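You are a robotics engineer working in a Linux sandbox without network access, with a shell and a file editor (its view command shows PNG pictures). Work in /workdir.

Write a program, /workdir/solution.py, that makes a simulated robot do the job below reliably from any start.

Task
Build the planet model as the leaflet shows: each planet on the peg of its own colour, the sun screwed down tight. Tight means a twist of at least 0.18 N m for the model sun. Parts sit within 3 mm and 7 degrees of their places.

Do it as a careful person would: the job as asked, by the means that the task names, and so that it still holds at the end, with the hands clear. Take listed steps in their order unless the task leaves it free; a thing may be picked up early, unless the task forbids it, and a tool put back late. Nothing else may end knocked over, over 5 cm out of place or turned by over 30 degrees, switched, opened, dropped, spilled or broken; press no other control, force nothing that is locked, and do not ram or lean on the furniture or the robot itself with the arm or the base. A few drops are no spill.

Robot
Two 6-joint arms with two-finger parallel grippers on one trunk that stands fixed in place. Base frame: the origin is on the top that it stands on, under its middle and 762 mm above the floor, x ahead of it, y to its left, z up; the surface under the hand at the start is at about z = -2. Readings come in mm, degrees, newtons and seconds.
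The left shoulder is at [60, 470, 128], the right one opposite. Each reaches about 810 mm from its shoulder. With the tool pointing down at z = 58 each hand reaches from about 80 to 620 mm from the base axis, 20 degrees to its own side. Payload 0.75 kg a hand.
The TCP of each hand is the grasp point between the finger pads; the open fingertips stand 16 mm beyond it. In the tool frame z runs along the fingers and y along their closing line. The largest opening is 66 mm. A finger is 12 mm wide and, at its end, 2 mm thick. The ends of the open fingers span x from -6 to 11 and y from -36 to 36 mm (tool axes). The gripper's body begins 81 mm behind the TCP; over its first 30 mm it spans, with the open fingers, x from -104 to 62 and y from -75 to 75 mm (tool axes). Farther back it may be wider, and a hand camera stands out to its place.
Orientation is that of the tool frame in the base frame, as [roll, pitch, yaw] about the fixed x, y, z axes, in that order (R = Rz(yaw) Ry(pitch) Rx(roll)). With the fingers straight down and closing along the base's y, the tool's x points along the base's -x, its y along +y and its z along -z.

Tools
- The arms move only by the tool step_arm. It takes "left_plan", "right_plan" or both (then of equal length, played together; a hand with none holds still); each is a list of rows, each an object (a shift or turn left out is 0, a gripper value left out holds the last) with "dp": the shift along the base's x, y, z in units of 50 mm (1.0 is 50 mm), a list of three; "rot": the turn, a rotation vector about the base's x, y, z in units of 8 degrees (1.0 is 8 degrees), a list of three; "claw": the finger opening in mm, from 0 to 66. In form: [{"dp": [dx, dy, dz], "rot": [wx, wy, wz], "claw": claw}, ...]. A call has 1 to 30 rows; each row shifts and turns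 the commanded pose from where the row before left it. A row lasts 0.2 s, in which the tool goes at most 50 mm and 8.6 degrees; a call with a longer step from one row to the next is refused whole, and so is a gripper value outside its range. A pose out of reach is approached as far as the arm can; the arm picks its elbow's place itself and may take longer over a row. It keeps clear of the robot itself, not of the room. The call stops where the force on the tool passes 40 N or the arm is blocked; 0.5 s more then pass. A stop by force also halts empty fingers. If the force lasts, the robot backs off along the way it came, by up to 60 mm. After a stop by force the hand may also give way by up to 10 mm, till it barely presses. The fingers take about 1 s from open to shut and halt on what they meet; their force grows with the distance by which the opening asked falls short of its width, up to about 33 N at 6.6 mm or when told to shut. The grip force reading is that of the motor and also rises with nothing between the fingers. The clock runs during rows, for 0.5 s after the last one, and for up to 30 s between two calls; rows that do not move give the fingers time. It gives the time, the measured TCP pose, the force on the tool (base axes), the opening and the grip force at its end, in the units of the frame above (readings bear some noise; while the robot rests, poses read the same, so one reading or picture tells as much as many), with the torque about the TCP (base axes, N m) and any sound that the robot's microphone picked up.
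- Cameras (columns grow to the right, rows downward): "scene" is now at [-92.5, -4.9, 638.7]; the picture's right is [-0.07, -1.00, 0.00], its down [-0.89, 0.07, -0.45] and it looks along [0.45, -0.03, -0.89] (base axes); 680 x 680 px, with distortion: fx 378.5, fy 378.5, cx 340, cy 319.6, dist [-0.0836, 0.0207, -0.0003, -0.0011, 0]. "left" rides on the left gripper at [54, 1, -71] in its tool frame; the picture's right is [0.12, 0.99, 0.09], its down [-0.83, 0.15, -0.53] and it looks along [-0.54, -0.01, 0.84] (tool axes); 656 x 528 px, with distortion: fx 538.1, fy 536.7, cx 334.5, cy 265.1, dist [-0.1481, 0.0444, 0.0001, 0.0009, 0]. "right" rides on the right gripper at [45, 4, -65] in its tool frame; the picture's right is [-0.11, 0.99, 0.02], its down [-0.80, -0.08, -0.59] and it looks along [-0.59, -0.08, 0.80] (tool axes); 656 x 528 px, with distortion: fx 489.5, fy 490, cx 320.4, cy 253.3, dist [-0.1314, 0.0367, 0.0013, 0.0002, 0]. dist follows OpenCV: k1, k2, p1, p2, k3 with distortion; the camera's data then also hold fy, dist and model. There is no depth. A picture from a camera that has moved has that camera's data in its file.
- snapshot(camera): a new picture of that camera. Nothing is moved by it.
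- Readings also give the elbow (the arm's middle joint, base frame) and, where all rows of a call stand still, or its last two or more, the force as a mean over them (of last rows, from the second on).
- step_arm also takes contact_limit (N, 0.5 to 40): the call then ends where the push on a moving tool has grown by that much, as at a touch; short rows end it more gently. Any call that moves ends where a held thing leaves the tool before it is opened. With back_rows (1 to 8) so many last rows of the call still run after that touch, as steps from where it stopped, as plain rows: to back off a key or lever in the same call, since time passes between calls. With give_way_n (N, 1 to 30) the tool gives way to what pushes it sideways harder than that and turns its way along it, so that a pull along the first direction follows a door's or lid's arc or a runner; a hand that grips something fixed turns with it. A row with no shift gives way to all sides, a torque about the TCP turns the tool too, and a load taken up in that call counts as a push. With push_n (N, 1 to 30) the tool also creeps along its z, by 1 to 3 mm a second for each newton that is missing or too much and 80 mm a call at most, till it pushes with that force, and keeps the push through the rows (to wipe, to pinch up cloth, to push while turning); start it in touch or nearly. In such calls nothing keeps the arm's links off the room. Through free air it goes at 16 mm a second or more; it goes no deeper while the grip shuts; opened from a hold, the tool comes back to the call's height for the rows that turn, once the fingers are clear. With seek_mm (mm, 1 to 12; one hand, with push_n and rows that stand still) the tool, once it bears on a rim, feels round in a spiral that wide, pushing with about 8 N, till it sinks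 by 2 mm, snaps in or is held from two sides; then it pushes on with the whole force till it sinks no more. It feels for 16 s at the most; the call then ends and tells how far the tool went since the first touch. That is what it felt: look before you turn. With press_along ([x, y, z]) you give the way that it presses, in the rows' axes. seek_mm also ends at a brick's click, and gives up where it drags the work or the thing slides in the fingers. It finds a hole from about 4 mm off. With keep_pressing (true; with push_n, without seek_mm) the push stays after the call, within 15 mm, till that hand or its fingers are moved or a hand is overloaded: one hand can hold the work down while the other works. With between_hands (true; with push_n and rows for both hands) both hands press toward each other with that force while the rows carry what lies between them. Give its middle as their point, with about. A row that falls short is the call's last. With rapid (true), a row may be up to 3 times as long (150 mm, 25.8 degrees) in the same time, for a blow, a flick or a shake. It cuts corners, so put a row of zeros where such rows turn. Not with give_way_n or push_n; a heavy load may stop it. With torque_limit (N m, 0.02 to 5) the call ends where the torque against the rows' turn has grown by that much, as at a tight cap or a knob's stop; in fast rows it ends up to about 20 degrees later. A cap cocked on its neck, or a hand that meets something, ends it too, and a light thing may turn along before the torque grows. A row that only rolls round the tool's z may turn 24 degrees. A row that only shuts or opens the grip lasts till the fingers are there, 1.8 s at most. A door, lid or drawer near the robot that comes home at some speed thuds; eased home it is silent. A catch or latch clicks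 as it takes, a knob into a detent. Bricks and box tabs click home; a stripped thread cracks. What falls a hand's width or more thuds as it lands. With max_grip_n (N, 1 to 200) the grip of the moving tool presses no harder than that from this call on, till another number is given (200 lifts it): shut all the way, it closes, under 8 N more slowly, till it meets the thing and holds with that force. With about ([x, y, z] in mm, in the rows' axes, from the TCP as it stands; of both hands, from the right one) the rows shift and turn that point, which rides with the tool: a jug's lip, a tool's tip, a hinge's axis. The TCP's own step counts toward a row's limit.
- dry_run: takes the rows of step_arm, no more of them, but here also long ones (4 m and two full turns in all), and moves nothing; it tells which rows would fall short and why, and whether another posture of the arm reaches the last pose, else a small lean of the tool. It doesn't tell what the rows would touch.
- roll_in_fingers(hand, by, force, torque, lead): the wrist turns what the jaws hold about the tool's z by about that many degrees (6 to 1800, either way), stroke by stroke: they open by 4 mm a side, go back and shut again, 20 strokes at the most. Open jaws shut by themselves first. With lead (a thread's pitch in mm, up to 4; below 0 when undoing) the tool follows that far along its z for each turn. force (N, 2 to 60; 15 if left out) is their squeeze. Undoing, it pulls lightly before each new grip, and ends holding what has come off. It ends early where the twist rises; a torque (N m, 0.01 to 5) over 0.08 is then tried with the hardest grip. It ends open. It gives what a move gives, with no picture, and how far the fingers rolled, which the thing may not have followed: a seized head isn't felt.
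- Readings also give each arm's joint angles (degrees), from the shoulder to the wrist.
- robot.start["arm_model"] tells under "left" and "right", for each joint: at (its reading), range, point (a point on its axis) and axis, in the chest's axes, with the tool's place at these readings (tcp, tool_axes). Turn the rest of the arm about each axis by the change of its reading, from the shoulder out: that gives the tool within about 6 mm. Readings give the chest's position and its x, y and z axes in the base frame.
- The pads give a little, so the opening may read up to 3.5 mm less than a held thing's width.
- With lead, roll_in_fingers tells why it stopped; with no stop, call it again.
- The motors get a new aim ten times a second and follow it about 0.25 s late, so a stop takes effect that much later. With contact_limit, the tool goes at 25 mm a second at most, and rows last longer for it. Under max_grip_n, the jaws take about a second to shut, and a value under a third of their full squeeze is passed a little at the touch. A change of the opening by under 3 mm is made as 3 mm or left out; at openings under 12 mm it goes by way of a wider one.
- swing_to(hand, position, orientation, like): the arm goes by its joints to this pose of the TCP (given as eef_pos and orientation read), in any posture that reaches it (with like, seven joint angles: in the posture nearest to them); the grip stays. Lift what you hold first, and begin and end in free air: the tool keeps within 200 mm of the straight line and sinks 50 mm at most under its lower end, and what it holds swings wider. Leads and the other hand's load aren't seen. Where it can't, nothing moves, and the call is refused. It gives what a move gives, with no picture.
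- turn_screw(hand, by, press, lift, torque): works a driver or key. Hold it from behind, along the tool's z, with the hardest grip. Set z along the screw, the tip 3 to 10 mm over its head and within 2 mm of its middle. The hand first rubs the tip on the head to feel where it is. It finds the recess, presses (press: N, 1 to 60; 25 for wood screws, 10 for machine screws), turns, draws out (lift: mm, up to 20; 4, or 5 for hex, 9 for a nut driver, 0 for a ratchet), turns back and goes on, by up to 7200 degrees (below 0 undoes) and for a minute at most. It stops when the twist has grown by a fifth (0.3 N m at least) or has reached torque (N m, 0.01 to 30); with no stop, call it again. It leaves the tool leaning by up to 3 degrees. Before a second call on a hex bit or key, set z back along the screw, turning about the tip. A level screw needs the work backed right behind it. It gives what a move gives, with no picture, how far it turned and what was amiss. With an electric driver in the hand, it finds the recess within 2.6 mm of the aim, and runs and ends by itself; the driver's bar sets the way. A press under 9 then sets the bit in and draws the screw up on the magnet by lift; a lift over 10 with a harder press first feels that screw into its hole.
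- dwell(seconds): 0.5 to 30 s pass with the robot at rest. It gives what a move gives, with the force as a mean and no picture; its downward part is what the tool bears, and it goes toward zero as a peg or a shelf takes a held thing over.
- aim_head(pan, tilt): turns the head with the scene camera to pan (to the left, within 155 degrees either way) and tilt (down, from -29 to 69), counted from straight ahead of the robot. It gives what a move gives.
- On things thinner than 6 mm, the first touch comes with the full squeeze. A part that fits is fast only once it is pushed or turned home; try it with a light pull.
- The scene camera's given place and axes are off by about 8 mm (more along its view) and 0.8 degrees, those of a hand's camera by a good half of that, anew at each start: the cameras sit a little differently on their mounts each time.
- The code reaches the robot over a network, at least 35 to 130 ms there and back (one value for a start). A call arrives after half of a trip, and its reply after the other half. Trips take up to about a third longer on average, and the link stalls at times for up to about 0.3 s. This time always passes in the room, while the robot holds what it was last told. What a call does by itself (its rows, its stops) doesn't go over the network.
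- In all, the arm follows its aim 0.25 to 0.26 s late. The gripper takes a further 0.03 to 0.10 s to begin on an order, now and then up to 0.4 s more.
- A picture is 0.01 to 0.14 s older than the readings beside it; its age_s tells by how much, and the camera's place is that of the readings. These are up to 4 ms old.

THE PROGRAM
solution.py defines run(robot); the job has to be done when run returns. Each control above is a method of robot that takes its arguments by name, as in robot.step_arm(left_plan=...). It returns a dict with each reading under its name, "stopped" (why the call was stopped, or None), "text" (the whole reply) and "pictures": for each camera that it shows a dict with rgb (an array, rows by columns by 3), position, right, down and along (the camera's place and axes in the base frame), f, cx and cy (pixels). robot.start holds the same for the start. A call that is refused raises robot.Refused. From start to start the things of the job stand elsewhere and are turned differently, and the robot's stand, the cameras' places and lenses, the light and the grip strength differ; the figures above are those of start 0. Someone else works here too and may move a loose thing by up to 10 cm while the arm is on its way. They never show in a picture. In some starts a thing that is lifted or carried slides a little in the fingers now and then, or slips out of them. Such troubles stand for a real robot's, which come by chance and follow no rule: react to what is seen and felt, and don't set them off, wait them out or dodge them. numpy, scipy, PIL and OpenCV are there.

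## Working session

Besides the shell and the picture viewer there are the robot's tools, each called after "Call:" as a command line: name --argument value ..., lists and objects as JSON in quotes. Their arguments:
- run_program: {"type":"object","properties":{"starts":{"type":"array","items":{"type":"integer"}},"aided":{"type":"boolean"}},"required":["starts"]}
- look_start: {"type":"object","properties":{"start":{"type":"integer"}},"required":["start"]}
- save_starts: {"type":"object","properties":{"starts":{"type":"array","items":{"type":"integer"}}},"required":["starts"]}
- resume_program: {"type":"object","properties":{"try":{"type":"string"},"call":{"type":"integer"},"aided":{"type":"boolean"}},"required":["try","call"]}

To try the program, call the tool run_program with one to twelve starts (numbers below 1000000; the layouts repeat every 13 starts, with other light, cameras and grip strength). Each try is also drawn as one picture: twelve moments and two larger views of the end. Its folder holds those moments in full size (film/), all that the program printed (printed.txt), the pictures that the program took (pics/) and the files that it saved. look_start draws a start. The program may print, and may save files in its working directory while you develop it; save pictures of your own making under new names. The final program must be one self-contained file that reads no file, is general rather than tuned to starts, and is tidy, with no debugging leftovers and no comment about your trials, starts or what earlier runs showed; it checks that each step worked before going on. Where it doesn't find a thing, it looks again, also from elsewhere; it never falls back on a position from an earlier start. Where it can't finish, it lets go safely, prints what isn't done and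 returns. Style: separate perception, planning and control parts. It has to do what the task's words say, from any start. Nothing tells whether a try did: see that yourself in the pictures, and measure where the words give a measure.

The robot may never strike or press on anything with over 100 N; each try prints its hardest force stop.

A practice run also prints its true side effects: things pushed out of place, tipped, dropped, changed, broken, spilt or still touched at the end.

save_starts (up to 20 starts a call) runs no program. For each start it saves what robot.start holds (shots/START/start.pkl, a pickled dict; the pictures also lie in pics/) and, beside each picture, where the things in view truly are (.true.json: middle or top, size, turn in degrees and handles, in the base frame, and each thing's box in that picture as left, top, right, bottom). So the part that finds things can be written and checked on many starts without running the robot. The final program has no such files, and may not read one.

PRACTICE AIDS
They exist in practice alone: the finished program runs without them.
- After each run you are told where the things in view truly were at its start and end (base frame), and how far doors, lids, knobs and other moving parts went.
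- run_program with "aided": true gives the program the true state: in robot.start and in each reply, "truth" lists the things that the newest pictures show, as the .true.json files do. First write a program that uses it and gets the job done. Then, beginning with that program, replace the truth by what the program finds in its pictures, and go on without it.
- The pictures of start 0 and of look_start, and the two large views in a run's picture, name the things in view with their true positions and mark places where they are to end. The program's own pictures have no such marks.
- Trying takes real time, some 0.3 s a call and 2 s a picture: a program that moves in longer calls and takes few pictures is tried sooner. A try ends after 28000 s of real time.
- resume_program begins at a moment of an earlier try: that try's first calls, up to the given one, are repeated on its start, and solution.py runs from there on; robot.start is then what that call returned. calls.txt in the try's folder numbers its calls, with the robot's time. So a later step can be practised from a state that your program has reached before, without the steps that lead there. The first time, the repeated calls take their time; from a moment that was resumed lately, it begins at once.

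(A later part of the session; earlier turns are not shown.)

```bash
cd /workdir; ls; ls dev dev/src; wc -l dev/src/*; cat dev/mk.sh; cat dev/harness.py
```

```text
__pycache__
dev
pics
runs
shots
solution.py
start0
dev:
ba.py
cmd.py
crop.py
d.sh
dims.py
e1.py
e2.py
e3.py
e4.py
e5.py
e6.py
ed.py
fits.py
harness.py
j1.py
k1.py
kin.py
lag.py
lag2.py
ld.py
mk.sh
mont.py
play.py
play2.py
simnudge.py
small.py
src
src_014
src_old
t_find.py
t_find2.py
tmpkit.py
vis.py
xlib.py

dev/src:
a_head.py
b_kit.py
c_view.py
c_wfind.py
c_xbench.py
d_plan.py
e_hand.py
f_job.py
   182 dev/src/a_head.py
   265 dev/src/b_kit.py
   367 dev/src/c_view.py
   236 dev/src/c_wfind.py
   194 dev/src/c_xbench.py
   245 dev/src/d_plan.py
   191 dev/src/e_hand.py
   574 dev/src/f_job.py
  2254 total
#!/bin/bash
cd /workdir; cat dev/src/*.py dev/harness.py "$@" > solution.py; python -m py_compile solution.py; python -m pyflakes solution.py 2>/dev/null

# ---- development harness ----
import pickle as _pk, traceback as _tb, time as _time, glob as _glob
np.set_printoptions(precision=2,suppress=True,linewidth=220)
_LOG=[]; _DBG=open('dbg.txt','w'); _TRUTH={}; _T0=_time.time(); NOTES={'fits':[],'states':[]}; _LAST={}
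TRUE={'base':'star base','sun':'model sun','ring':'planet ring',**{n:n+' orbit arm' for n in ARMS},**{n:'planet '+n for n in PLANETS}}
def dbg(*a):
    print(f'[{len(_LOG)}]',*[round(float(x),2) if isinstance(x,(float,np.floating)) else x for x in a],file=_DBG); _DBG.flush()
def show(T): return f'{np.round(T[:3,3],1)} yaw {np.degrees(yaw_of(T)):.1f} tilt {np.round(np.degrees(T[:2,2]),1)}'
def manner(T): return f'h{np.degrees(np.arctan2(-T[0,1],T[1,1])):.0f}p{np.degrees(np.arctan2(-T[2,0],-T[2,2])):.0f}'
def force(h): return _LAST['r'][h.side+'_force']
def truth(n):
    t=_TRUTH.get(TRUE[n]); return t and f"<{n} {[int(x) for x in t['centre']]} y{t['yaw']:.0f} t{t['tilt']}>"
def note(what,view,shape,fit,start,*more):
    NOTES['fits'].append((view.index,what,visible_outline(view,shape,fit.pose)[1].astype(np.float32)))
    dbg('  fit',what,np.round(twist_between(start,fit.pose)*[1,1,1,57,57,57],1),round(fit.support,2),fit.count,*more)
class _Robot:
    def __init__(s,r):
        s._r=r; s.start=dict(r.start); s.Refused=r.Refused; _LAST['r']=r.start; _TRUTH.update({t['name']:t for t in r.start.get('truth',[])})
    def __getattr__(s,n):
        f=getattr(s._r,n)
        def g(**k):
            r=f(**k); c=dict(r); _TRUTH.update({t['name']:t for t in r.get('truth',[])})
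            if 'left_force' in r: _LAST['r']=r
            c['pictures']={h:{a:(b if a!='rgb' else cv2.imencode('.png',b,[cv2.IMWRITE_PNG_COMPRESSION,1])[1].tobytes()) for a,b in p.items()} for h,p in r.get('pictures',{}).items()}
            _LOG.append(dict(call=n,args=k,reply=c))
            extra=[l for l in r['text'].split('\n') if not l.startswith(('left_','right_','t:','chest','head pan','taken','left joints allow','right joints allow'))]
            if extra: dbg('  ROBOT',n,extra)
            return r
        return g
_vi=View.__init__
def _vinit(s,picture,camera=None,tool=None,opening=None):
    _vi(s,picture,camera,tool,opening)
    if _LOG and _LOG[-1]['call']=='snapshot': _LOG[-1]['view']=(camera,tool,opening); s.index=len(_LOG)
View.__init__=_vinit
def _state(j):
    b=j.bench
    return _pk.loads(_pk.dumps(dict(call=len(_LOG),t=_LAST['r']['t'],key=[_LAST['r'][h.side+'_eef_pos'] for h in j.crew.hands],scale=b.kit.scale,table=b.table,base=b.base,loose=b.loose,mounted=b.mounted,
        trays={k:(t.place,t.length,t.height) for k,t in b.trays.items()},out=[h.side for h in j.crew.out],last=j.last_seen,model=j.crew.robot.start['arm_model'],
        hands=[(h.calibration.values,h.calibration.stated_mount,h.calibration.frame,h.aim) for h in j.crew.hands])))
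def _restore(j,S):
    b=j.bench; b.kit=Kit(S['scale']); b.table=S['table']; b.base=S['base']; b.loose=dict(S['loose']); b.mounted=dict(S['mounted']); b.trays={k:Tray(*v) for k,v in S['trays'].items()}
    j.crew.out=[h for h in j.crew.hands if h.side in S['out']]; j.last_seen=S['last']
    for h,(v,m,f,a) in zip(j.crew.hands,S['hands']): h.calibration=Calibration(h.chain,m,v); h.calibration.frame=f; h.aim=a
_mount=Job.mount
class _Stop(Exception): pass
def _m(j,name):
    NOTES['states'].append(_state(j)); _pk.dump(NOTES['states'],open('states.pkl','wb'))
    dbg('=====',name,'t',_LAST['r']['t'],'real',round(_time.time()-_T0),'cpu',round(_time.process_time()))
    if name==globals().get('STOP_AT'): raise _Stop()
    _mount(j,name)
Job.mount=_m
_run=run
def run(robot):
    R=_Robot(robot)
    try:
        if robot.start['t']>5:
            key=np.array([robot.start[s+'_eef_pos'] for s in ('left','right')])
            S=min((S for f in _glob.glob('/workdir/runs/*/states.pkl') for S in _pk.load(open(f,'rb'))),key=lambda S:np.abs(key-S['key']).sum())
            dbg('resumed',S['call'],S['t'],robot.start['t'],np.abs(key-S['key']).sum()); R.start.setdefault('arm_model',S['model'])
            Job.prepare=lambda j:_restore(j,S)
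        _run(R)
    except _Stop: pass
    except Exception: print(_tb.format_exc()[-700:]); dbg(_tb.format_exc())
    finally:
        dbg('END',_LAST['r']['t'],'real',round(_time.time()-_T0),'cpu',round(_time.process_time()))
        _pk.dump(dict(log=_LOG,notes=NOTES,start={k:v for k,v in robot.start.items()}),open('log.pkl','wb'))
```

```bash
cd /workdir; cat dev/src/f_job.py
```

```text
class Crew:
    """The two hands; only one of them at a time leaves its own side of the bench."""

    def __init__(self, robot, bench):
        self.robot, self.bench = robot, bench
        self.hands = self.left, self.right = Hand(robot, 'left'), Hand(robot, 'right')
        self.out = list(self.hands)

    @property
    def holder(self):
        return next((hand for hand in self.hands if hand.part), None)

    @property
    def free(self):
        """The empty hands, first the one that is out."""
        return sorted((hand for hand in self.hands if not hand.part), key=lambda hand: hand not in self.out)

    def park(self, but=None):
        for hand in [hand for hand in self.out if hand is not but]:
            tool = pose([280, 0.96 * hand.chain.shoulder[1], 230], tool_rot(0))
            hand.follow(route(hand, hand.joints_for(tool), self.bench))
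            self.out.remove(hand)

    def go(self, hand, tool, claw=None):
        self.park(but=hand)
        self.out = [hand]
        hand.follow(route(hand, hand.joints_for(tool), self.bench), claw)

    def view_of(self, hand, target, heading=0, pitch=-12, roll=0, distance=320):
        """A hand's picture of the target, or None if it can't get there."""
        tool = aimed_at(hand, target, heading, pitch, roll, distance)
        if tool is None:
            return None
        q = lifted_clear(hand, hand.joints_for(tool), self.bench.solids(), self.bench.table + 100, 25)
        self.go(hand, hand.calibration.tool(q), None if hand.part else 66)
        return hand.look()

    def overviews(self):
        """Pictures from the head, turned further and further round, with both hands out of the way."""
        self.park()
        yield View(self.robot.snapshot(camera='scene')['pictures']['scene'])
        for pan, tilt in ((0, 55), (-25, 60), (25, 60)):
            self.robot.aim_head(pan=pan, tilt=tilt)
            yield View(self.robot.snapshot(camera='scene')['pictures']['scene'])


class Scout:
    """Moves the cameras to find things."""

    # Heading, pitch, roll and distance of the views that calibrate a hand.
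    STAR_VIEWS = ((0, 5, 0, 300), (-65, 0, 0, 240), (-30, -15, 0, 230), (0, 0, 20, 250),
                  (65, 0, 0, 240), (30, -15, 0, 230), (0, 0, -20, 250), (0, 20, 0, 300))

    def __init__(self, crew):
        self.crew, self.bench = crew, crew.bench

    def get_bearings(self):
        """Finds the base and the trays roughly."""
        guesses = {'left': Tray(pose([320, 200, 0]), 242, 19), 'right': Tray(pose([320, -360, 0]), 234, 12)}
        for view in self.crew.overviews():
            trays = {side: spot_tray([view], guess, 140, 36, 21) for side, guess in guesses.items()}
            base = spot_base(view, self.bench.table)
            if base is not None and all(trays.values()):
                self.bench.base, self.bench.trays = pose(base, rot_z(-np.pi / 2)), trays
                return
        raise Trouble('the base and the two trays are not all in sight')

    def _glance_at_base(self):
        for view in self.crew.overviews():
            base = spot_base(view, self.bench.table)
            if base is not None:
                self.bench.base = pose(base, self.bench.base[:3, :3])
                return
        raise Trouble('the base is not in sight')

    def calibrate(self, hand, scale_spread):
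        """Calibrates a hand on the base's stars and gives the views that it took."""
        bench, sightings, views, blind = self.bench, [], [], 0
        for manner in self.STAR_VIEWS * 4:
            view = self.crew.view_of(hand, bench.base[:3, 3] + 10 * UP, *manner)
            found = view and locate_by_stars(view, bench.kit, bench.base, (50, 1))
            blind = 0 if found else blind + 1
            if not found:
                if blind % 3 == 0:
                    self._glance_at_base()
                continue
            if np.linalg.norm((found[0] - bench.base)[:2, 3]) > 30:
                sightings, views = [], []
            bench.base = levelled(found[0])
            sightings.append((hand.q, inverse(view.camera) @ found[0]))
            views.append(view)
            if len(sightings) < len(self.STAR_VIEWS):
                continue
            calibration, base, factor, misses = fit_calibration(hand.calibration, sightings, scale_spread)
            dbg('calib', hand.side, misses, show(base), factor * bench.kit.scale, np.degrees(calibration.values[:10]))
            if misses.max() < 1.1:
                hand.calibration, bench.base, bench.kit = calibration, base, Kit(factor * bench.kit.scale)
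                for view, (q, _) in zip(views, sightings):
                    view.camera = calibration.camera(q)
                return views
            worst = 0 if misses.argmax() < 3 else misses.argmax()
            del sightings[worst], views[worst]
        raise Trouble(f'the {hand.side} hand could not be calibrated')

    def measure_tray(self, side, views):
        guess = self.bench.trays[side]
        guess.place[2, 3] = self.bench.table
        self.bench.trays[side] = spot_tray(views, guess, 45, 4, 21) or guess
        dbg('tray', side, show(self.bench.trays[side].place), self.bench.trays[side].length, 'was', show(guess.place))

    def find_model(self):
        """Finds the model anew, first where it was and then round about."""
        bench = self.bench
        for hand in self.crew.free:
            for aside, heading in zip([0, 0, 0, *90 * round_about(4)], itertools.cycle((0, 50, -50))):
                view = self.crew.view_of(hand, bench.base[:3, 3] + [aside.real, aside.imag, 0], heading, -12, 0, 300)
                if view and bench.find_model(view):
                    dbg('found model', show(bench.base), truth('base'))
                    return
            if not bench.mounted:
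                self._glance_at_base()
        raise Trouble('the model cannot be made out')

    def _spot(self, view, kind, decoys=()):
        parts = [part for part in self.bench.kit.parts.values()
                 if part.kind == kind and part.name not in self.bench.mounted]
        found = SPOTTERS[kind](view, parts, self.bench.table, self.bench.solids() + list(decoys))
        for name, fit in found.items():
            note('spot ' + name, view, self.bench.kit.parts[name].shape, fit, pose())
        return {name: fit for name, fit in found.items() if fit.pose[0, 3] < FAR_EDGE}

    def survey(self, hand, kinds):
        """Finds the parts of these kinds in the tray on a hand's side."""
        tray, views = self.bench.trays[hand.side].place, []
        away = tray[:3, 3] - hand.chain.shoulder
        heading = np.degrees(yaw_of(tray) - np.arctan2(away[1], away[0]))
        wanted = {part.name for part in self.bench.kit.parts.values() if part.kind in kinds}
        for offset in ((20, 30, 15), (20, -30, 15), (-40, 0, 15), (70, 0, 15)):
            view = self.crew.view_of(hand, carry(tray, offset), heading)
            if view is None:
                continue
            views.append(view)
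            for kind in {self.bench.kit.parts[name].kind for name in wanted - self.bench.loose.keys()}:
                for name, fit in self._spot(view, kind).items():
                    self.bench.loose.setdefault(name, fit.pose)
            if len(views) > 1 and wanted <= self.bench.loose.keys():
                break
        self.measure_tray(hand.side, views)

    def search(self, part, near):
        """Looks for a part: on its seat if it was last seen there, then further and further from that place."""
        bench = self.bench
        if np.linalg.norm((near - bench.seat_of(part)[:3, 3])[:2]) < 30 and self._look_at_seat(part):
            return
        near = np.array([min(near[0], FAR_EDGE - 50), near[1], bench.table + 15])
        spots = sorted(grid((30, FAR_EDGE - 50, 4), (-500, 340, 8), (near[2], near[2], 1)),
                       key=lambda spot: np.linalg.norm(spot - near))
        decoys = []
        for spot, heading in zip([near] * 3 + spots, itertools.cycle((0, 55, -55))):
            hand = self.crew.left if spot[1] > (80 if part.kind == 'globe' else -100) else self.crew.right
            view = self.crew.view_of(hand, spot, heading)
            found = self._spot(view, part.kind, decoys) if view else {}
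            fit = found.pop(part.name, None)
            bench.loose.update({name: other.pose for name, other in found.items() if other.support > 0.55})
            if fit and part.kind == 'globe':
                decoys += placed(part.shape[:1], fit.pose)
                fit = self._examine(hand, part, fit.pose[:3, 3])
            if fit:
                bench.loose[part.name] = fit.pose
                dbg('found', part.name, show(fit.pose), truth(part.name))
                return
        raise Trouble(f'the {part.name} is nowhere to be seen')

    def _look_at_seat(self, part):
        """Whether a part is seen on its seat or on the way down to it."""
        for heading in (-40, 40):
            view = self.crew.view_of(self.crew.free[0], self.bench.seat_of(part)[:3, 3], heading, 5, 0, 230)
            if view and self.bench.track_model(view, [], 8) and self.bench.find_on_seat(view, part):
                return True
        return False

    def _examine(self, hand, part, centre):
        """The fit of a globe from near views, or None if there is no such globe."""
        sightings = []
        for heading, pitch in ((-60, -5), (60, -5), (0, -25), (0, 15)):
            view = self.crew.view_of(hand, centre, heading, pitch, 0, 200)
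            fit = view and self._spot(view, 'globe').get(part.name)
            if fit and np.linalg.norm(fit.pose[:3, 3] - centre) < 40:
                sightings.append((view, fit.pose[:3, 3]))
            if len(sightings) == 2:
                break
        if not sightings:
            return None
        fit = lie_of(part, sightings, self.bench.solids())
        note('lie ' + part.name, sightings[-1][0], part.shape, fit, pose(), tilt_of(fit.pose))
        return fit if fit.holds(0.5) else None

    def strays(self):
        """The mounted planets and ring that are not seen on their seats."""
        bench = self.bench
        self.find_model()
        fits = {name: [] for name in bench.mounted if bench.kit.parts[name].carrier != 'base'}
        for heading in (-55, 55):
            view = self.crew.view_of(self.crew.free[0], bench.base[:3, 3] + 60 * UP, heading, -5, 0, 290)
            if view and bench.track_model(view, [], 10):
                for name in fits:
                    fits[name].append(bench.fit_on_seat(view, bench.kit.parts[name]))
        return [name for name, seen in fits.items()
                if any(fit.count > 60 for fit in seen) and not any(fit.holds(0.4) for fit in seen)]


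class Fitter:
    """Takes parts and puts them in their places."""

    # Where round the measured place one try after the other aims, in mm along and across the line of sight.
    AIMS = ((0, 0), (0, 0), (1.1, 0), (-1.1, 0), (0, 1.1), (0, -1.1))
    STROKE = 160.0          # how far the last joint turns to either side, in degrees
    TIGHT = 0.3             # N m; 0.18 at least is asked for

    def __init__(self, crew, scout):
        self.crew, self.scout, self.bench = crew, scout, crew.bench
        self.failed_grips = []

    def _close_on(self, hand, part, grip):
        """Comes down to a grip from above and shuts the fingers on the part."""
        pads = np.array([3.0, 0, 10])
        hand.slide(raised(grip, 20), raised(grip, 8), step=12)
        for height in (3, 0):
            hand.bring(pads, carry(grip, pads) + height * UP)
        self._shut(hand, part)

    @staticmethod
    def _shut(hand, part):
        hand.set_fingers(0)
        dbg('gripped', hand.opening, part.width)
        if not part.width - 5 < hand.opening < part.width + 2:
            hand.set_fingers(opening_for(part))
            raise Trouble(f'the fingers did not get hold of the {part.name}')

    def _let_go(self, hand, rise):
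        """Eases off, opens the fingers and rises clear of the part."""
        part = hand.part
        self.bench.loose[part.name] = hand.tool @ hand.held
        if hand.pressing > 1:
            hand.nudge((hand.pressing - 1) * UP)
        hand.part = None
        hand.set_fingers(part.width + 9)
        hand.slide(raised(hand.tool, rise), step=10)

    def move_base(self):
        """Sets the base down where both hands can work on it."""
        bench, hand, part = self.bench, self.crew.right, self.bench.kit.parts['base']
        site = building_site(self.crew.hands, bench)
        transfer = plan_transfer(hand, part, [Goal(site, True)], bench)
        dbg('site', show(site), transfer.cost)
        if transfer.hand is None:
            raise Trouble('the base is out of reach')
        held = inverse(transfer.grip) @ bench.base
        self.crew.go(hand, stand_off(hand, raised(transfer.grip, 35), 30), 30)
        if not bench.track_model(hand.look(), [], 7):
            raise Trouble('the base is not where it was')
        hand.slide(raised(bench.base @ inverse(held), 45))
        self._close_on(hand, part, bench.base @ inverse(held))
        hand.slide(raised(hand.tool, 20), step=5, free=False)
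        hand.slide(raised(transfer.release, 20), step=12, free=False)
        hand.slide(transfer.release, step=5, free=False)
        bench.base = site
        hand.set_fingers(30)
        hand.slide(raised(transfer.release, 60))
        self.scout.find_model()
        miss = twist_between(site, bench.base)
        if np.linalg.norm(miss[:2]) > 12 or abs(miss[5]) > 0.2 or tilt_of(bench.base) > 2.5:
            raise Trouble('the base did not come to rest where it should')

    def _goals(self, hand, part):
        goals = [Goal(self.bench.seat_of(part), True)]
        return goals + resting_places(hand, part, self.bench) if part.kind == 'globe' else goals

    def take(self, part):
        """Picks up a loose part and gives the hand that holds it."""
        bench = self.bench
        transfer = min((plan_transfer(hand, part, self._goals(hand, part), bench, self.failed_grips)
                        for hand in self.crew.hands), key=lambda transfer: transfer.cost)
        if transfer.cost > 90:
            raise Trouble(f'there is no way to get at the {part.name}')
        hand, held = transfer.hand, inverse(transfer.grip) @ bench.loose[part.name]
        dbg('plan', hand.side, round(transfer.cost, 1), transfer.goal.penalty, manner(transfer.grip), manner(transfer.release))
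        self.failed_grips.append(transfer.grip)
        self.crew.go(hand, stand_off(hand, transfer.grip, 85), opening_for(part))
        self._track(hand, part, 18)
        hand.slide(stand_off(hand, bench.loose[part.name] @ inverse(held), 30 + part.foot / 2))
        self._track(hand, part, 5)
        self._close_on(hand, part, bench.loose[part.name] @ inverse(held))
        self.failed_grips.clear()
        off_seat = bench.off_seat(part)[:3, 3]
        threaded = np.linalg.norm(off_seat[:2]) < 6
        hand.part, hand.held = part, inverse(hand.tool) @ bench.loose.pop(part.name)
        hand.slide(raised(hand.tool, max(30, threaded * (part.travel - off_seat[2] + 8))), step=8, free=not threaded)
        self._check_grip(hand, hand.look())
        return hand

    def _track(self, hand, part, reach):
        if not self.bench.track_loose(hand.look(), part, reach):
            raise Trouble(f'the {part.name} is not as it was')

    @staticmethod
    def _check_grip(hand, view):
        fit = fit_in_fingers(view, hand.part, hand.held)
        if hand.opening < hand.part.width / 2 or not fit.holds(0.4):
            raise Trouble(f'the {hand.part.name} cannot be made out between the fingers')
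        hand.held = inverse(hand.tool) @ fit.pose

    def deliver(self, hand):
        """Puts what a hand holds on its seat, or sets it down for a better grip."""
        bench, part = self.bench, hand.part
        options = [(*release_for(hand, part, hand.held, goal, bench), goal) for goal in self._goals(hand, part)]
        cost, release, goal = min(options, key=lambda option: option[0])
        dbg('deliver', round(cost, 1), goal.penalty, manner(release))
        if not np.isfinite(cost):
            raise Trouble(f'the {part.name} cannot be brought to its place as it is held')
        if not goal.final:
            self._set_down(hand, release)
            return
        self._thread(hand, release)
        self._let_go(hand, part.travel + 10)
        hand.slide(stand_off(hand, hand.tool, 25))
        view = hand.look()
        bench.track_model(view, [], 6)
        if not bench.find_on_seat(view, part):
            raise Trouble(f'the {part.name} is not seen on its seat')
        dbg('RESULT', part.name, show(bench.off_seat(part)), truth(part.name), truth('base'))

    def lay_aside(self, hand):
        """Sets what a hand holds down on the free table."""
        options = [release_for(hand, hand.part, hand.held, goal, self.bench)
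                   for goal in resting_places(hand, hand.part, self.bench)]
        self._set_down(hand, min(options, key=lambda option: option[0])[1])

    def _set_down(self, hand, release):
        self.crew.go(hand, raised(release, 30))
        hand.slide(raised(release, 10), step=8)
        hand.lower(8) or hand.lower(10)
        self._let_go(hand, 45)

    def _sight(self, hand, reach):
        """Measures the held part and its seat in one picture; gives the seat, or None if the model doesn't show."""
        view = hand.look()
        self._check_grip(hand, view)
        if self.bench.track_model(view, hand.load, reach):
            return self.bench.track_seat(view, hand.part, hand.load)
        return None

    def _thread(self, hand, release):
        """Slides the held part onto its carrier as far as it goes."""
        part = hand.part
        sight = unit(release[:3, 0] * [1, 1, 0])

        def mouth():
            return carry(hand.held, -part.foot * UP)

        def height():
            return carry(inverse(seat) @ hand.tool, mouth())[2] + part.foot

        self.crew.go(hand, vantage(hand, release, self.bench))
        self.bench.level_base()
        seat = self._sight(hand, 8)
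        if seat is None:
            raise Trouble('the model is not where it was')
        for along, across in self.AIMS:
            spin = 0 if part.kind == 'arm' else yaw_of(inverse(seat) @ release @ hand.held)
            above = seat @ pose(part.travel * UP, rot_z(spin)) @ inverse(hand.held)
            hand.slide(raised(above, 14), raised(above, 6), step=8)
            seat = next(T for T in (self._sight(hand, 3), seat) if T is not None)
            hover = carry(seat, (part.travel - part.foot) * UP) + along * sight + across * np.cross(UP, sight)
            hand.bring(mouth(), hover + 2.5 * UP)
            for _ in range(3):
                if hand.bring(mouth(), hover) < 0.55:
                    break
            borne = hand.lower(3.5, mouth()) or hand.lower(height() - part.thread, mouth())
            dbg('lowered', carry(inverse(seat) @ hand.tool, mouth()) + part.foot * UP, 'of', part.travel, borne)
            if borne and height() < part.travel - 5.5:
                for _ in range(2):
                    if height() > part.thread + 1.8:
                        ring = 2.2 * np.r_[0, round_about(6), 1, 0]
                        hand.nudge(*np.diff(np.c_[ring.real, ring.imag, 0 * ring.real], axis=0), point=mouth())
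                        hand.lower(height() - part.thread, mouth())
                        dbg('wiggled', carry(inverse(seat) @ hand.tool, mouth()) + part.foot * UP, hand.pressing)
                return
            hand.nudge((hand.pressing + part.travel - height() + 4) * UP, point=mouth())
        raise Trouble(f'the {part.name} does not go on')

    def _sight_ball(self, hand, part):
        view, at = hand.look(), self.bench.loose[part.name]
        start = best_twist(view, part.shape[:1], at, level_shifts(view, at, 8))
        fit = fit_shape(view, part.shape[:1], start, trust(4, 1), first_reach=12.0)
        note('ball', view, part.shape[:1], fit, at, fit.pose[:3, 3] - self.bench.seat_of(part)[:3, 3], truth('sun'), truth('base'))
        if not fit.holds():
            raise Trouble(f'the {part.name} has left its stud')
        self.bench.loose[part.name] = fit.pose
        return fit.pose[:3, 3]

    def screw(self, part):
        """Screws the sun, which stands on its stud, down tight; a push from above keeps the base from turning."""
        hand, middle = self.crew.free[0], np.array([0.0, 0.0, -2.0])

        def grip(centre):
            away = centre - hand.chain.shoulder
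            rot = tool_rot(np.degrees(np.arctan2(away[1], away[0])) + self.STROKE)
            return pose(centre - rot @ middle, rot)

        self.crew.go(hand, raised(grip(self.bench.loose[part.name][:3, 3]), 45), 66)
        centre = self._sight_ball(hand, part)
        self._close_on(hand, part, grip(centre))
        for _ in range(12):
            dbg('before', hand.roll_angle, hand.twist, force(hand), show(hand.tool))
            snug = not hand.roll(self.STROKE - hand.roll_angle, 11.1, torque_limit=0.12, push_n=6)
            dbg('after', hand.roll_angle, hand.twist, force(hand), show(hand.tool))
            tight = snug and self._tighten(hand)
            hand.set_fingers(66)
            dbg('opened', hand.roll_angle, hand.twist, force(hand), show(hand.tool))
            if tight:
                break
            hand.roll(-self.STROKE - hand.roll_angle)
            centre = np.r_[centre[:2], self._sight_ball(hand, part)[2]]
            hand.slide(raised(grip(centre), 8), grip(centre), step=8)
            hand.bring(middle, centre)
            self._shut(hand, part)
        else:
            raise Trouble('the sun does not come tight')
        self._sight_ball(hand, part)
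        hand.slide(raised(hand.tool, 55))

    def _tighten(self, hand):
        """Bears down on the sun and turns it in small steps; False if the wrist's end comes before it is tight."""
        hand.lower(0)
        while hand.twist < self.TIGHT:
            if hand.roll_angle > self.STROKE + 10:
                hand.nudge(hand.pressing * UP)
                return False
            hand.roll(3)
            dbg('tighten', hand.roll_angle, hand.twist, force(hand), show(hand.tool))
        hand.nudge(hand.pressing * UP)
        return True


class Job:
    """Goes through the leaflet's steps and deals with what goes wrong."""

    TRIES = 6

    def __init__(self, robot):
        self.bench = Bench()
        self.crew = Crew(robot, self.bench)
        self.scout = Scout(self.crew)
        self.fitter = Fitter(self.crew, self.scout)
        self.last_seen = {}

    def prepare(self):
        """Calibrates both hands into one frame, brings the base near and finds the parts."""
        bench, crew, scout = self.bench, self.crew, self.scout
        scout.get_bearings()
        views = scout.calibrate(crew.right, 0.03)
        bench.table = bench.base[2, 3]
        scout.measure_tray('left', views)
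        for tries_left in reversed(range(4)):
            try:
                self.fitter.move_base()
                break
            except Trouble as trouble:
                if not tries_left:
                    raise
                self._recover(trouble)
        scout.survey(crew.right, ['globe'])
        scout.find_model()
        by_right = levelled(bench.base)
        scout.calibrate(crew.left, 0.004)
        if np.linalg.norm((by_right - bench.base)[:3, 3]) > 20:
            by_left = bench.base
            crew.view_of(crew.right, by_left[:3, 3])
            scout.find_model()
            by_right, bench.base = levelled(bench.base), by_left
        by_right[2, 3] = bench.table
        crew.left.calibration.frame, bench.base = by_right @ inverse(bench.base), by_right
        scout.survey(crew.left, ['arm', 'ring'])

    def _lose(self, name):
        """Forgets where a part is, so that it will be searched for."""
        self.last_seen[name] = self.bench.pose_of(name)[:3, 3]
        self.bench.loose.pop(name, None)
        self.bench.mounted.pop(name, None)

    def _recover(self, trouble):
        """Draws the working hand back, sees whether it still holds its part, and finds the model again."""
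        print(f'Trying again: {trouble}.')
        dbg('TROUBLE', trouble)
        for hand in self.crew.out:
            if hand.part:
                hand.set_fingers(0)
                if hand.opening < 4:
                    self.last_seen[hand.part.name], hand.part = hand.tool[:3, 3], None
            if not hand.part:
                hand.set_fingers(hand.opening + 8)
            heights = np.linspace(max(self.bench.table + 180 - hand.tool[2, 3], 0), 0, 5, endpoint=False)
            top = next((raised(hand.tool, rise) for rise in heights if hand.reaches(raised(hand.tool, rise))), None)
            if top is not None:
                hand.slide(top, free=False)
        self.scout.find_model()

    def mount(self, name):
        """Mounts one part; gives up after some tries and then leaves the hands empty."""
        bench, crew, part = self.bench, self.crew, self.bench.kit.parts[name]
        tray = bench.trays['right' if part.kind == 'globe' else 'left']
        for tries in range(self.TRIES):
            try:
                if crew.holder and tries % 3 == 0:
                    self.fitter.lay_aside(crew.holder)
                if not crew.holder and name not in bench.loose:
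                    self.scout.search(part, self.last_seen.get(name, tray.place[:3, 3]))
                if not bench.is_on_seat(part):
                    self.fitter.deliver(crew.holder or self.fitter.take(part))
                if bench.is_on_seat(part):
                    self._secure(part)
                    return
            except Trouble as trouble:
                if name in bench.loose:
                    self._lose(name)
                self._recover(trouble)
        if crew.holder:
            self.fitter.lay_aside(crew.holder)

    def _secure(self, part):
        if part.thread:
            self.fitter.screw(part)
        self.bench.book(part)
        if part.thread:
            self.scout.find_model()

    def build(self):
        for _ in range(3):
            for name in self.to_do():
                if self.bench.kit.parts[name].carrier in ('base', *self.bench.mounted):
                    self.mount(name)
                if self.bench.kit.parts[name].carrier == 'base' and name not in self.bench.mounted:
                    return
            strays = self.scout.strays()
            for name in reversed(list(self.bench.mounted)):
                if {name, self.bench.kit.parts[name].carrier} & set(strays):
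                    self._lose(name)
            if not self.to_do():
                return

    def to_do(self):
        return [name for name in LEAFLET_ORDER if name not in self.bench.mounted]

    def finish(self):
        if self.crew.holder:
            self.fitter.lay_aside(self.crew.holder)
        self.crew.park()


def run(robot):
    job = Job(robot)
    try:
        job.prepare()
        job.build()
    except Trouble as trouble:
        print(f'Giving up: {trouble}.')
    try:
        job.finish()
    except Trouble as trouble:
        print(f'The hands are not clear: {trouble}.')
    print(f'Not done: {", ".join(job.to_do())}.' if job.to_do() else 'The planet model is built.')
```

```bash
cd /workdir; cat dev/src/e_hand.py
```

```text
# ======================================================================================
# Control
# ======================================================================================

class Trouble(Exception):
    """A step did not work out."""


class Hand:
    """One arm with its gripper and camera. Poses given to it and by it are true ones, as far as calibrated.

    A joint moves only once its motor's aim leads it by more than its friction allows. The hand keeps track of
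    the aim and adds the needed lead to each move.
    """

    FRICTION = np.radians([0.155, 0.28, 0.43, 0.14, 0.19, 0.12])
    FRICTION_PER_LOAD = np.radians([0, 0.074, 0, 0, 0, 0])
    DROOP_PER_LOAD = np.radians([0, 0.15, 0.12, 0, 0, 0])
    SCATTER = np.radians(0.12) * np.vstack([np.random.default_rng(0).normal(size=(24, 6)) * side for side in (-1, 1)])

    def __init__(self, robot, side):
        self.robot, self.side = robot, side
        self.chain = Chain(robot.start['arm_model'][side], robot.start['chest position'])
        self.part = self.held = None        # what the hand holds, and its pose in the tool
        self._read(robot.start)
        self.aim = self.q
        self.pressing = 0.0                 # how far below the tool its command lies while something bears it
        self.picture = robot.start['pictures'].get(side) or robot.snapshot(camera=side)['pictures'][side]
        self.calibration = Calibration(self.chain, inverse(self.chain.forward(self.q)) @ stated_pose(self.picture))

    def _read(self, reply):
        stated = pose(reply[self.side + '_eef_pos'],
                      Rotation.from_euler('xyz', reply[self.side + '_orientation'], degrees=True).as_matrix())
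        q = np.radians(np.delete(reply[self.side + '_joint angles'], 2))
        noise = np.r_[0.1, 0.1, 0.1, np.radians([0.05, 0.05, 0.05])]
        rates = np.vstack([self.chain.jacobian(q, stated[:3, 3]) / noise[:, None], np.eye(6) / np.radians(0.04)])
        miss = np.r_[twist_between(self.chain.forward(q), stated) / noise, np.zeros(6)]
        self.q = q + np.linalg.lstsq(rates, miss, rcond=None)[0]
        self.opening = reply[self.side + '_gripper_width']
        self.lift = reply.get(self.side + '_mean force', reply[self.side + '_force'])[2]
        self.twist = -stated[:3, 2] @ reply[self.side + '_ft_torque']

    @property
    def tool(self):
        return self.calibration.tool(self.q)

    @property
    def load(self):
        """The solids of what the hand holds."""
        return placed(self.part.shape, self.tool @ self.held) if self.part else []

    def camera(self, opening=None):
        """The hand's camera in the tool's axes, with the fingers in its picture if their opening is given."""
        return Camera(self.picture, self.calibration.mount, None if opening is None else pose(), opening)

    def look(self):
        picture = self.robot.snapshot(camera=self.side)['pictures'][self.side]
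        return View(picture, self.calibration.camera(self.q), self.tool, self.opening)

    def reaches(self, tool, spare=3.0):
        return self.calibration.readings_for(tool, spare) is not None

    def joints_for(self, tool):
        q = self.calibration.readings_for(tool, 1.5)
        if q is None:
            raise Trouble(f'the {self.side} hand cannot reach {np.round(tool[:3, 3])}')
        return q

    def _friction(self, q):
        return self.FRICTION + self.FRICTION_PER_LOAD * np.abs(self.chain.gravity(q))

    def _droop(self, q):
        return self.DROOP_PER_LOAD * self.chain.gravity(q)

    def _step(self, rows, expected_stop=None, **options):
        """Plays rows and says whether all were played; any stop but the expected kind is trouble."""
        for first in range(0, len(rows), 30):
            try:
                reply = self.robot.step_arm(**{self.side + '_plan': rows[first:first + 30]}, **options)
            except self.robot.Refused as refusal:
                raise Trouble(f'a move of the {self.side} hand was refused: {refusal}') from None
            self._read(reply)
            if reply['stopped']:
                self.aim = self.q + self._droop(self.q)
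                if expected_stop and expected_stop in reply['stopped']:
                    return False
                raise Trouble(reply['stopped'])
        return True

    def follow(self, path, claw=None, free=True):
        """Runs through a list of joint readings, one row each; free says that nothing will hold the tool back."""
        aims, anchor, expected, way = [self.aim], self.q, self.q, np.zeros(6)
        for q in path:
            moving = np.abs(q - anchor) > np.radians(0.08)
            way = np.where(moving, np.sign(q - anchor), way)
            anchor = np.where(moving, q, anchor)
            friction = self._friction(q)
            aims.append(q + way * friction)
            expected = np.clip(expected, aims[-1] - friction, aims[-1] + friction)
        rows = []
        for a, b in itertools.pairwise(self.chain.forward(q - self._droop(q)) for q in aims):
            twist = twist_between(a, b) / np.repeat([50.0, np.radians(8)], 3)
            count = int(max(np.linalg.norm(twist[:3]), np.linalg.norm(twist[3:]))) + 1
            rows += [{'dp': list(twist[:3] / count), 'rot': list(twist[3:] / count)} for _ in range(count)]
        if claw is not None:
            rows[0]['claw'] = float(claw)
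        self.pressing = 0.0
        self._step(rows + [{}])
        surprise = (self.q - expected) * free
        self.aim = aims[-1] + surprise - 0.5 * np.clip(surprise, -0.007, 0.007)
        if np.abs(surprise).max() > np.radians(4):
            self.aim = self.q + self._droop(self.q)
            raise Trouble(f'the {self.side} hand fell short of its goal')

    def slide(self, *goals, step=15.0, free=True):
        """Goes straight to one pose after the other, by step mm or a third as many degrees a row."""
        path = []
        for start, goal in itertools.pairwise([self.tool, *goals]):
            twist = twist_between(start, goal)
            count = int(max(np.linalg.norm(twist[:3]), 3 * np.degrees(np.linalg.norm(twist[3:]))) / step) + 1
            path += [self.joints_for(nudged(start, twist * k / count)) for k in range(1, count + 1)]
        self.follow(path, free=free)

    def nudge(self, *shifts, point=(0, 0, 0)):
        """Shifts a point that rides with the tool by rows that do not turn, which is the arm's finest move.

        The rows are chosen to miss least on average, which leaves joints at rest that need not move.
        """
        q, friction, stated = self.q, self._friction(self.q), self.chain.forward(self.q)
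        per_mm = np.linalg.inv(self.chain.jacobian(q, stated[:3, 3]))[:, :3]
        rates = self.chain.jacobian(q, carry(stated, point))[:3]

        def outcome(aim):
            return (0.98 * (np.clip(q, aim - friction, aim + friction) - q) + 0.02 * (aim - self.aim)) @ rates.T

        def misses(order):
            miss = outcome(aim + per_mm @ order + self.SCATTER) - wanted
            return np.r_[miss[:, :2].ravel() / len(miss) ** 0.5, 0.6 * miss[:, 2].mean(), 0.03 * (order - shift)]

        rows, aim, wanted = [], self.aim, outcome(self.aim)
        for shift in shifts:
            wanted = wanted + shift
            start = min(shift + grid(*[(-4, 4, 5)] * 3), key=lambda order: np.sum(misses(order) ** 2))
            order = least_squares(misses, start).x
            aim = aim + per_mm @ order
            count = int(np.linalg.norm(order) / 4) + 1
            rows += [{'dp': list(order / 50 / count)}] * count
        self._step(rows + [{}] * 3)
        lag = (rates @ (self.q - q) - outcome(aim))[2]
        self.aim, self.pressing = aim, lag if lag + self.lift / 2 > 2.5 else 0.0
        if not self.pressing:
            moved = np.abs(self.q - q) > np.radians(0.1)
            ahead = np.where(moved & (len(shifts) == 1), np.sign(self.q - q), np.clip((aim - self.q) / friction, -1, 1))
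            self.aim = self.q + ahead * friction

    def bring(self, point, target):
        """Nudges a point that rides with the tool to a target and gives how far it is then off to the side."""
        self.nudge(target - carry(self.tool, point), point=point)
        dbg('   bring', target - carry(self.tool, point))
        if self.lift > 8:
            raise Trouble(f'the {self.side} hand has met something')
        return np.linalg.norm((target - carry(self.tool, point))[:2])

    def lower(self, way, point=(0, 0, 0)):
        """Goes down till something bears the tool, which is expected after way mm; False if nothing does."""
        floor = self.tool[2, 3] - way
        for _ in range(20):
            self.nudge(-np.clip(self.tool[2, 3] - self.pressing - floor + 2, 2, 6) * UP, point=point)
            dbg('   lower', round(self.tool[2, 3] - floor, 1), 'press', round(self.pressing, 1), self.lift)
            if self.pressing + self.lift / 2 > 5:
                return True
            if self.tool[2, 3] < floor - 3.5:
                break
        return False

    @property
    def roll_angle(self):
        """The last joint's angle in degrees, counted the way that a screw is tightened."""
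        return np.degrees(self.chain.sense * self.q[5])

    def roll(self, degrees, step=22.0, **options):
        """Turns the last joint, step degrees a row; False if a limit on the torque ended that."""
        count = int(abs(degrees) / step) + 1
        axis = self.chain.forward(self.aim - self._droop(self.aim))[:3, 2]
        self.aim = self.aim + np.eye(6)[5] * self.chain.sense * np.radians(degrees)
        return self._step([{'rot': list(axis * degrees / count / 8)}] * count + [{}], 'torque', **options)

    def set_fingers(self, opening):
        self._step([{'claw': float(np.clip(opening, 0, 66))}, {}, {}])
```

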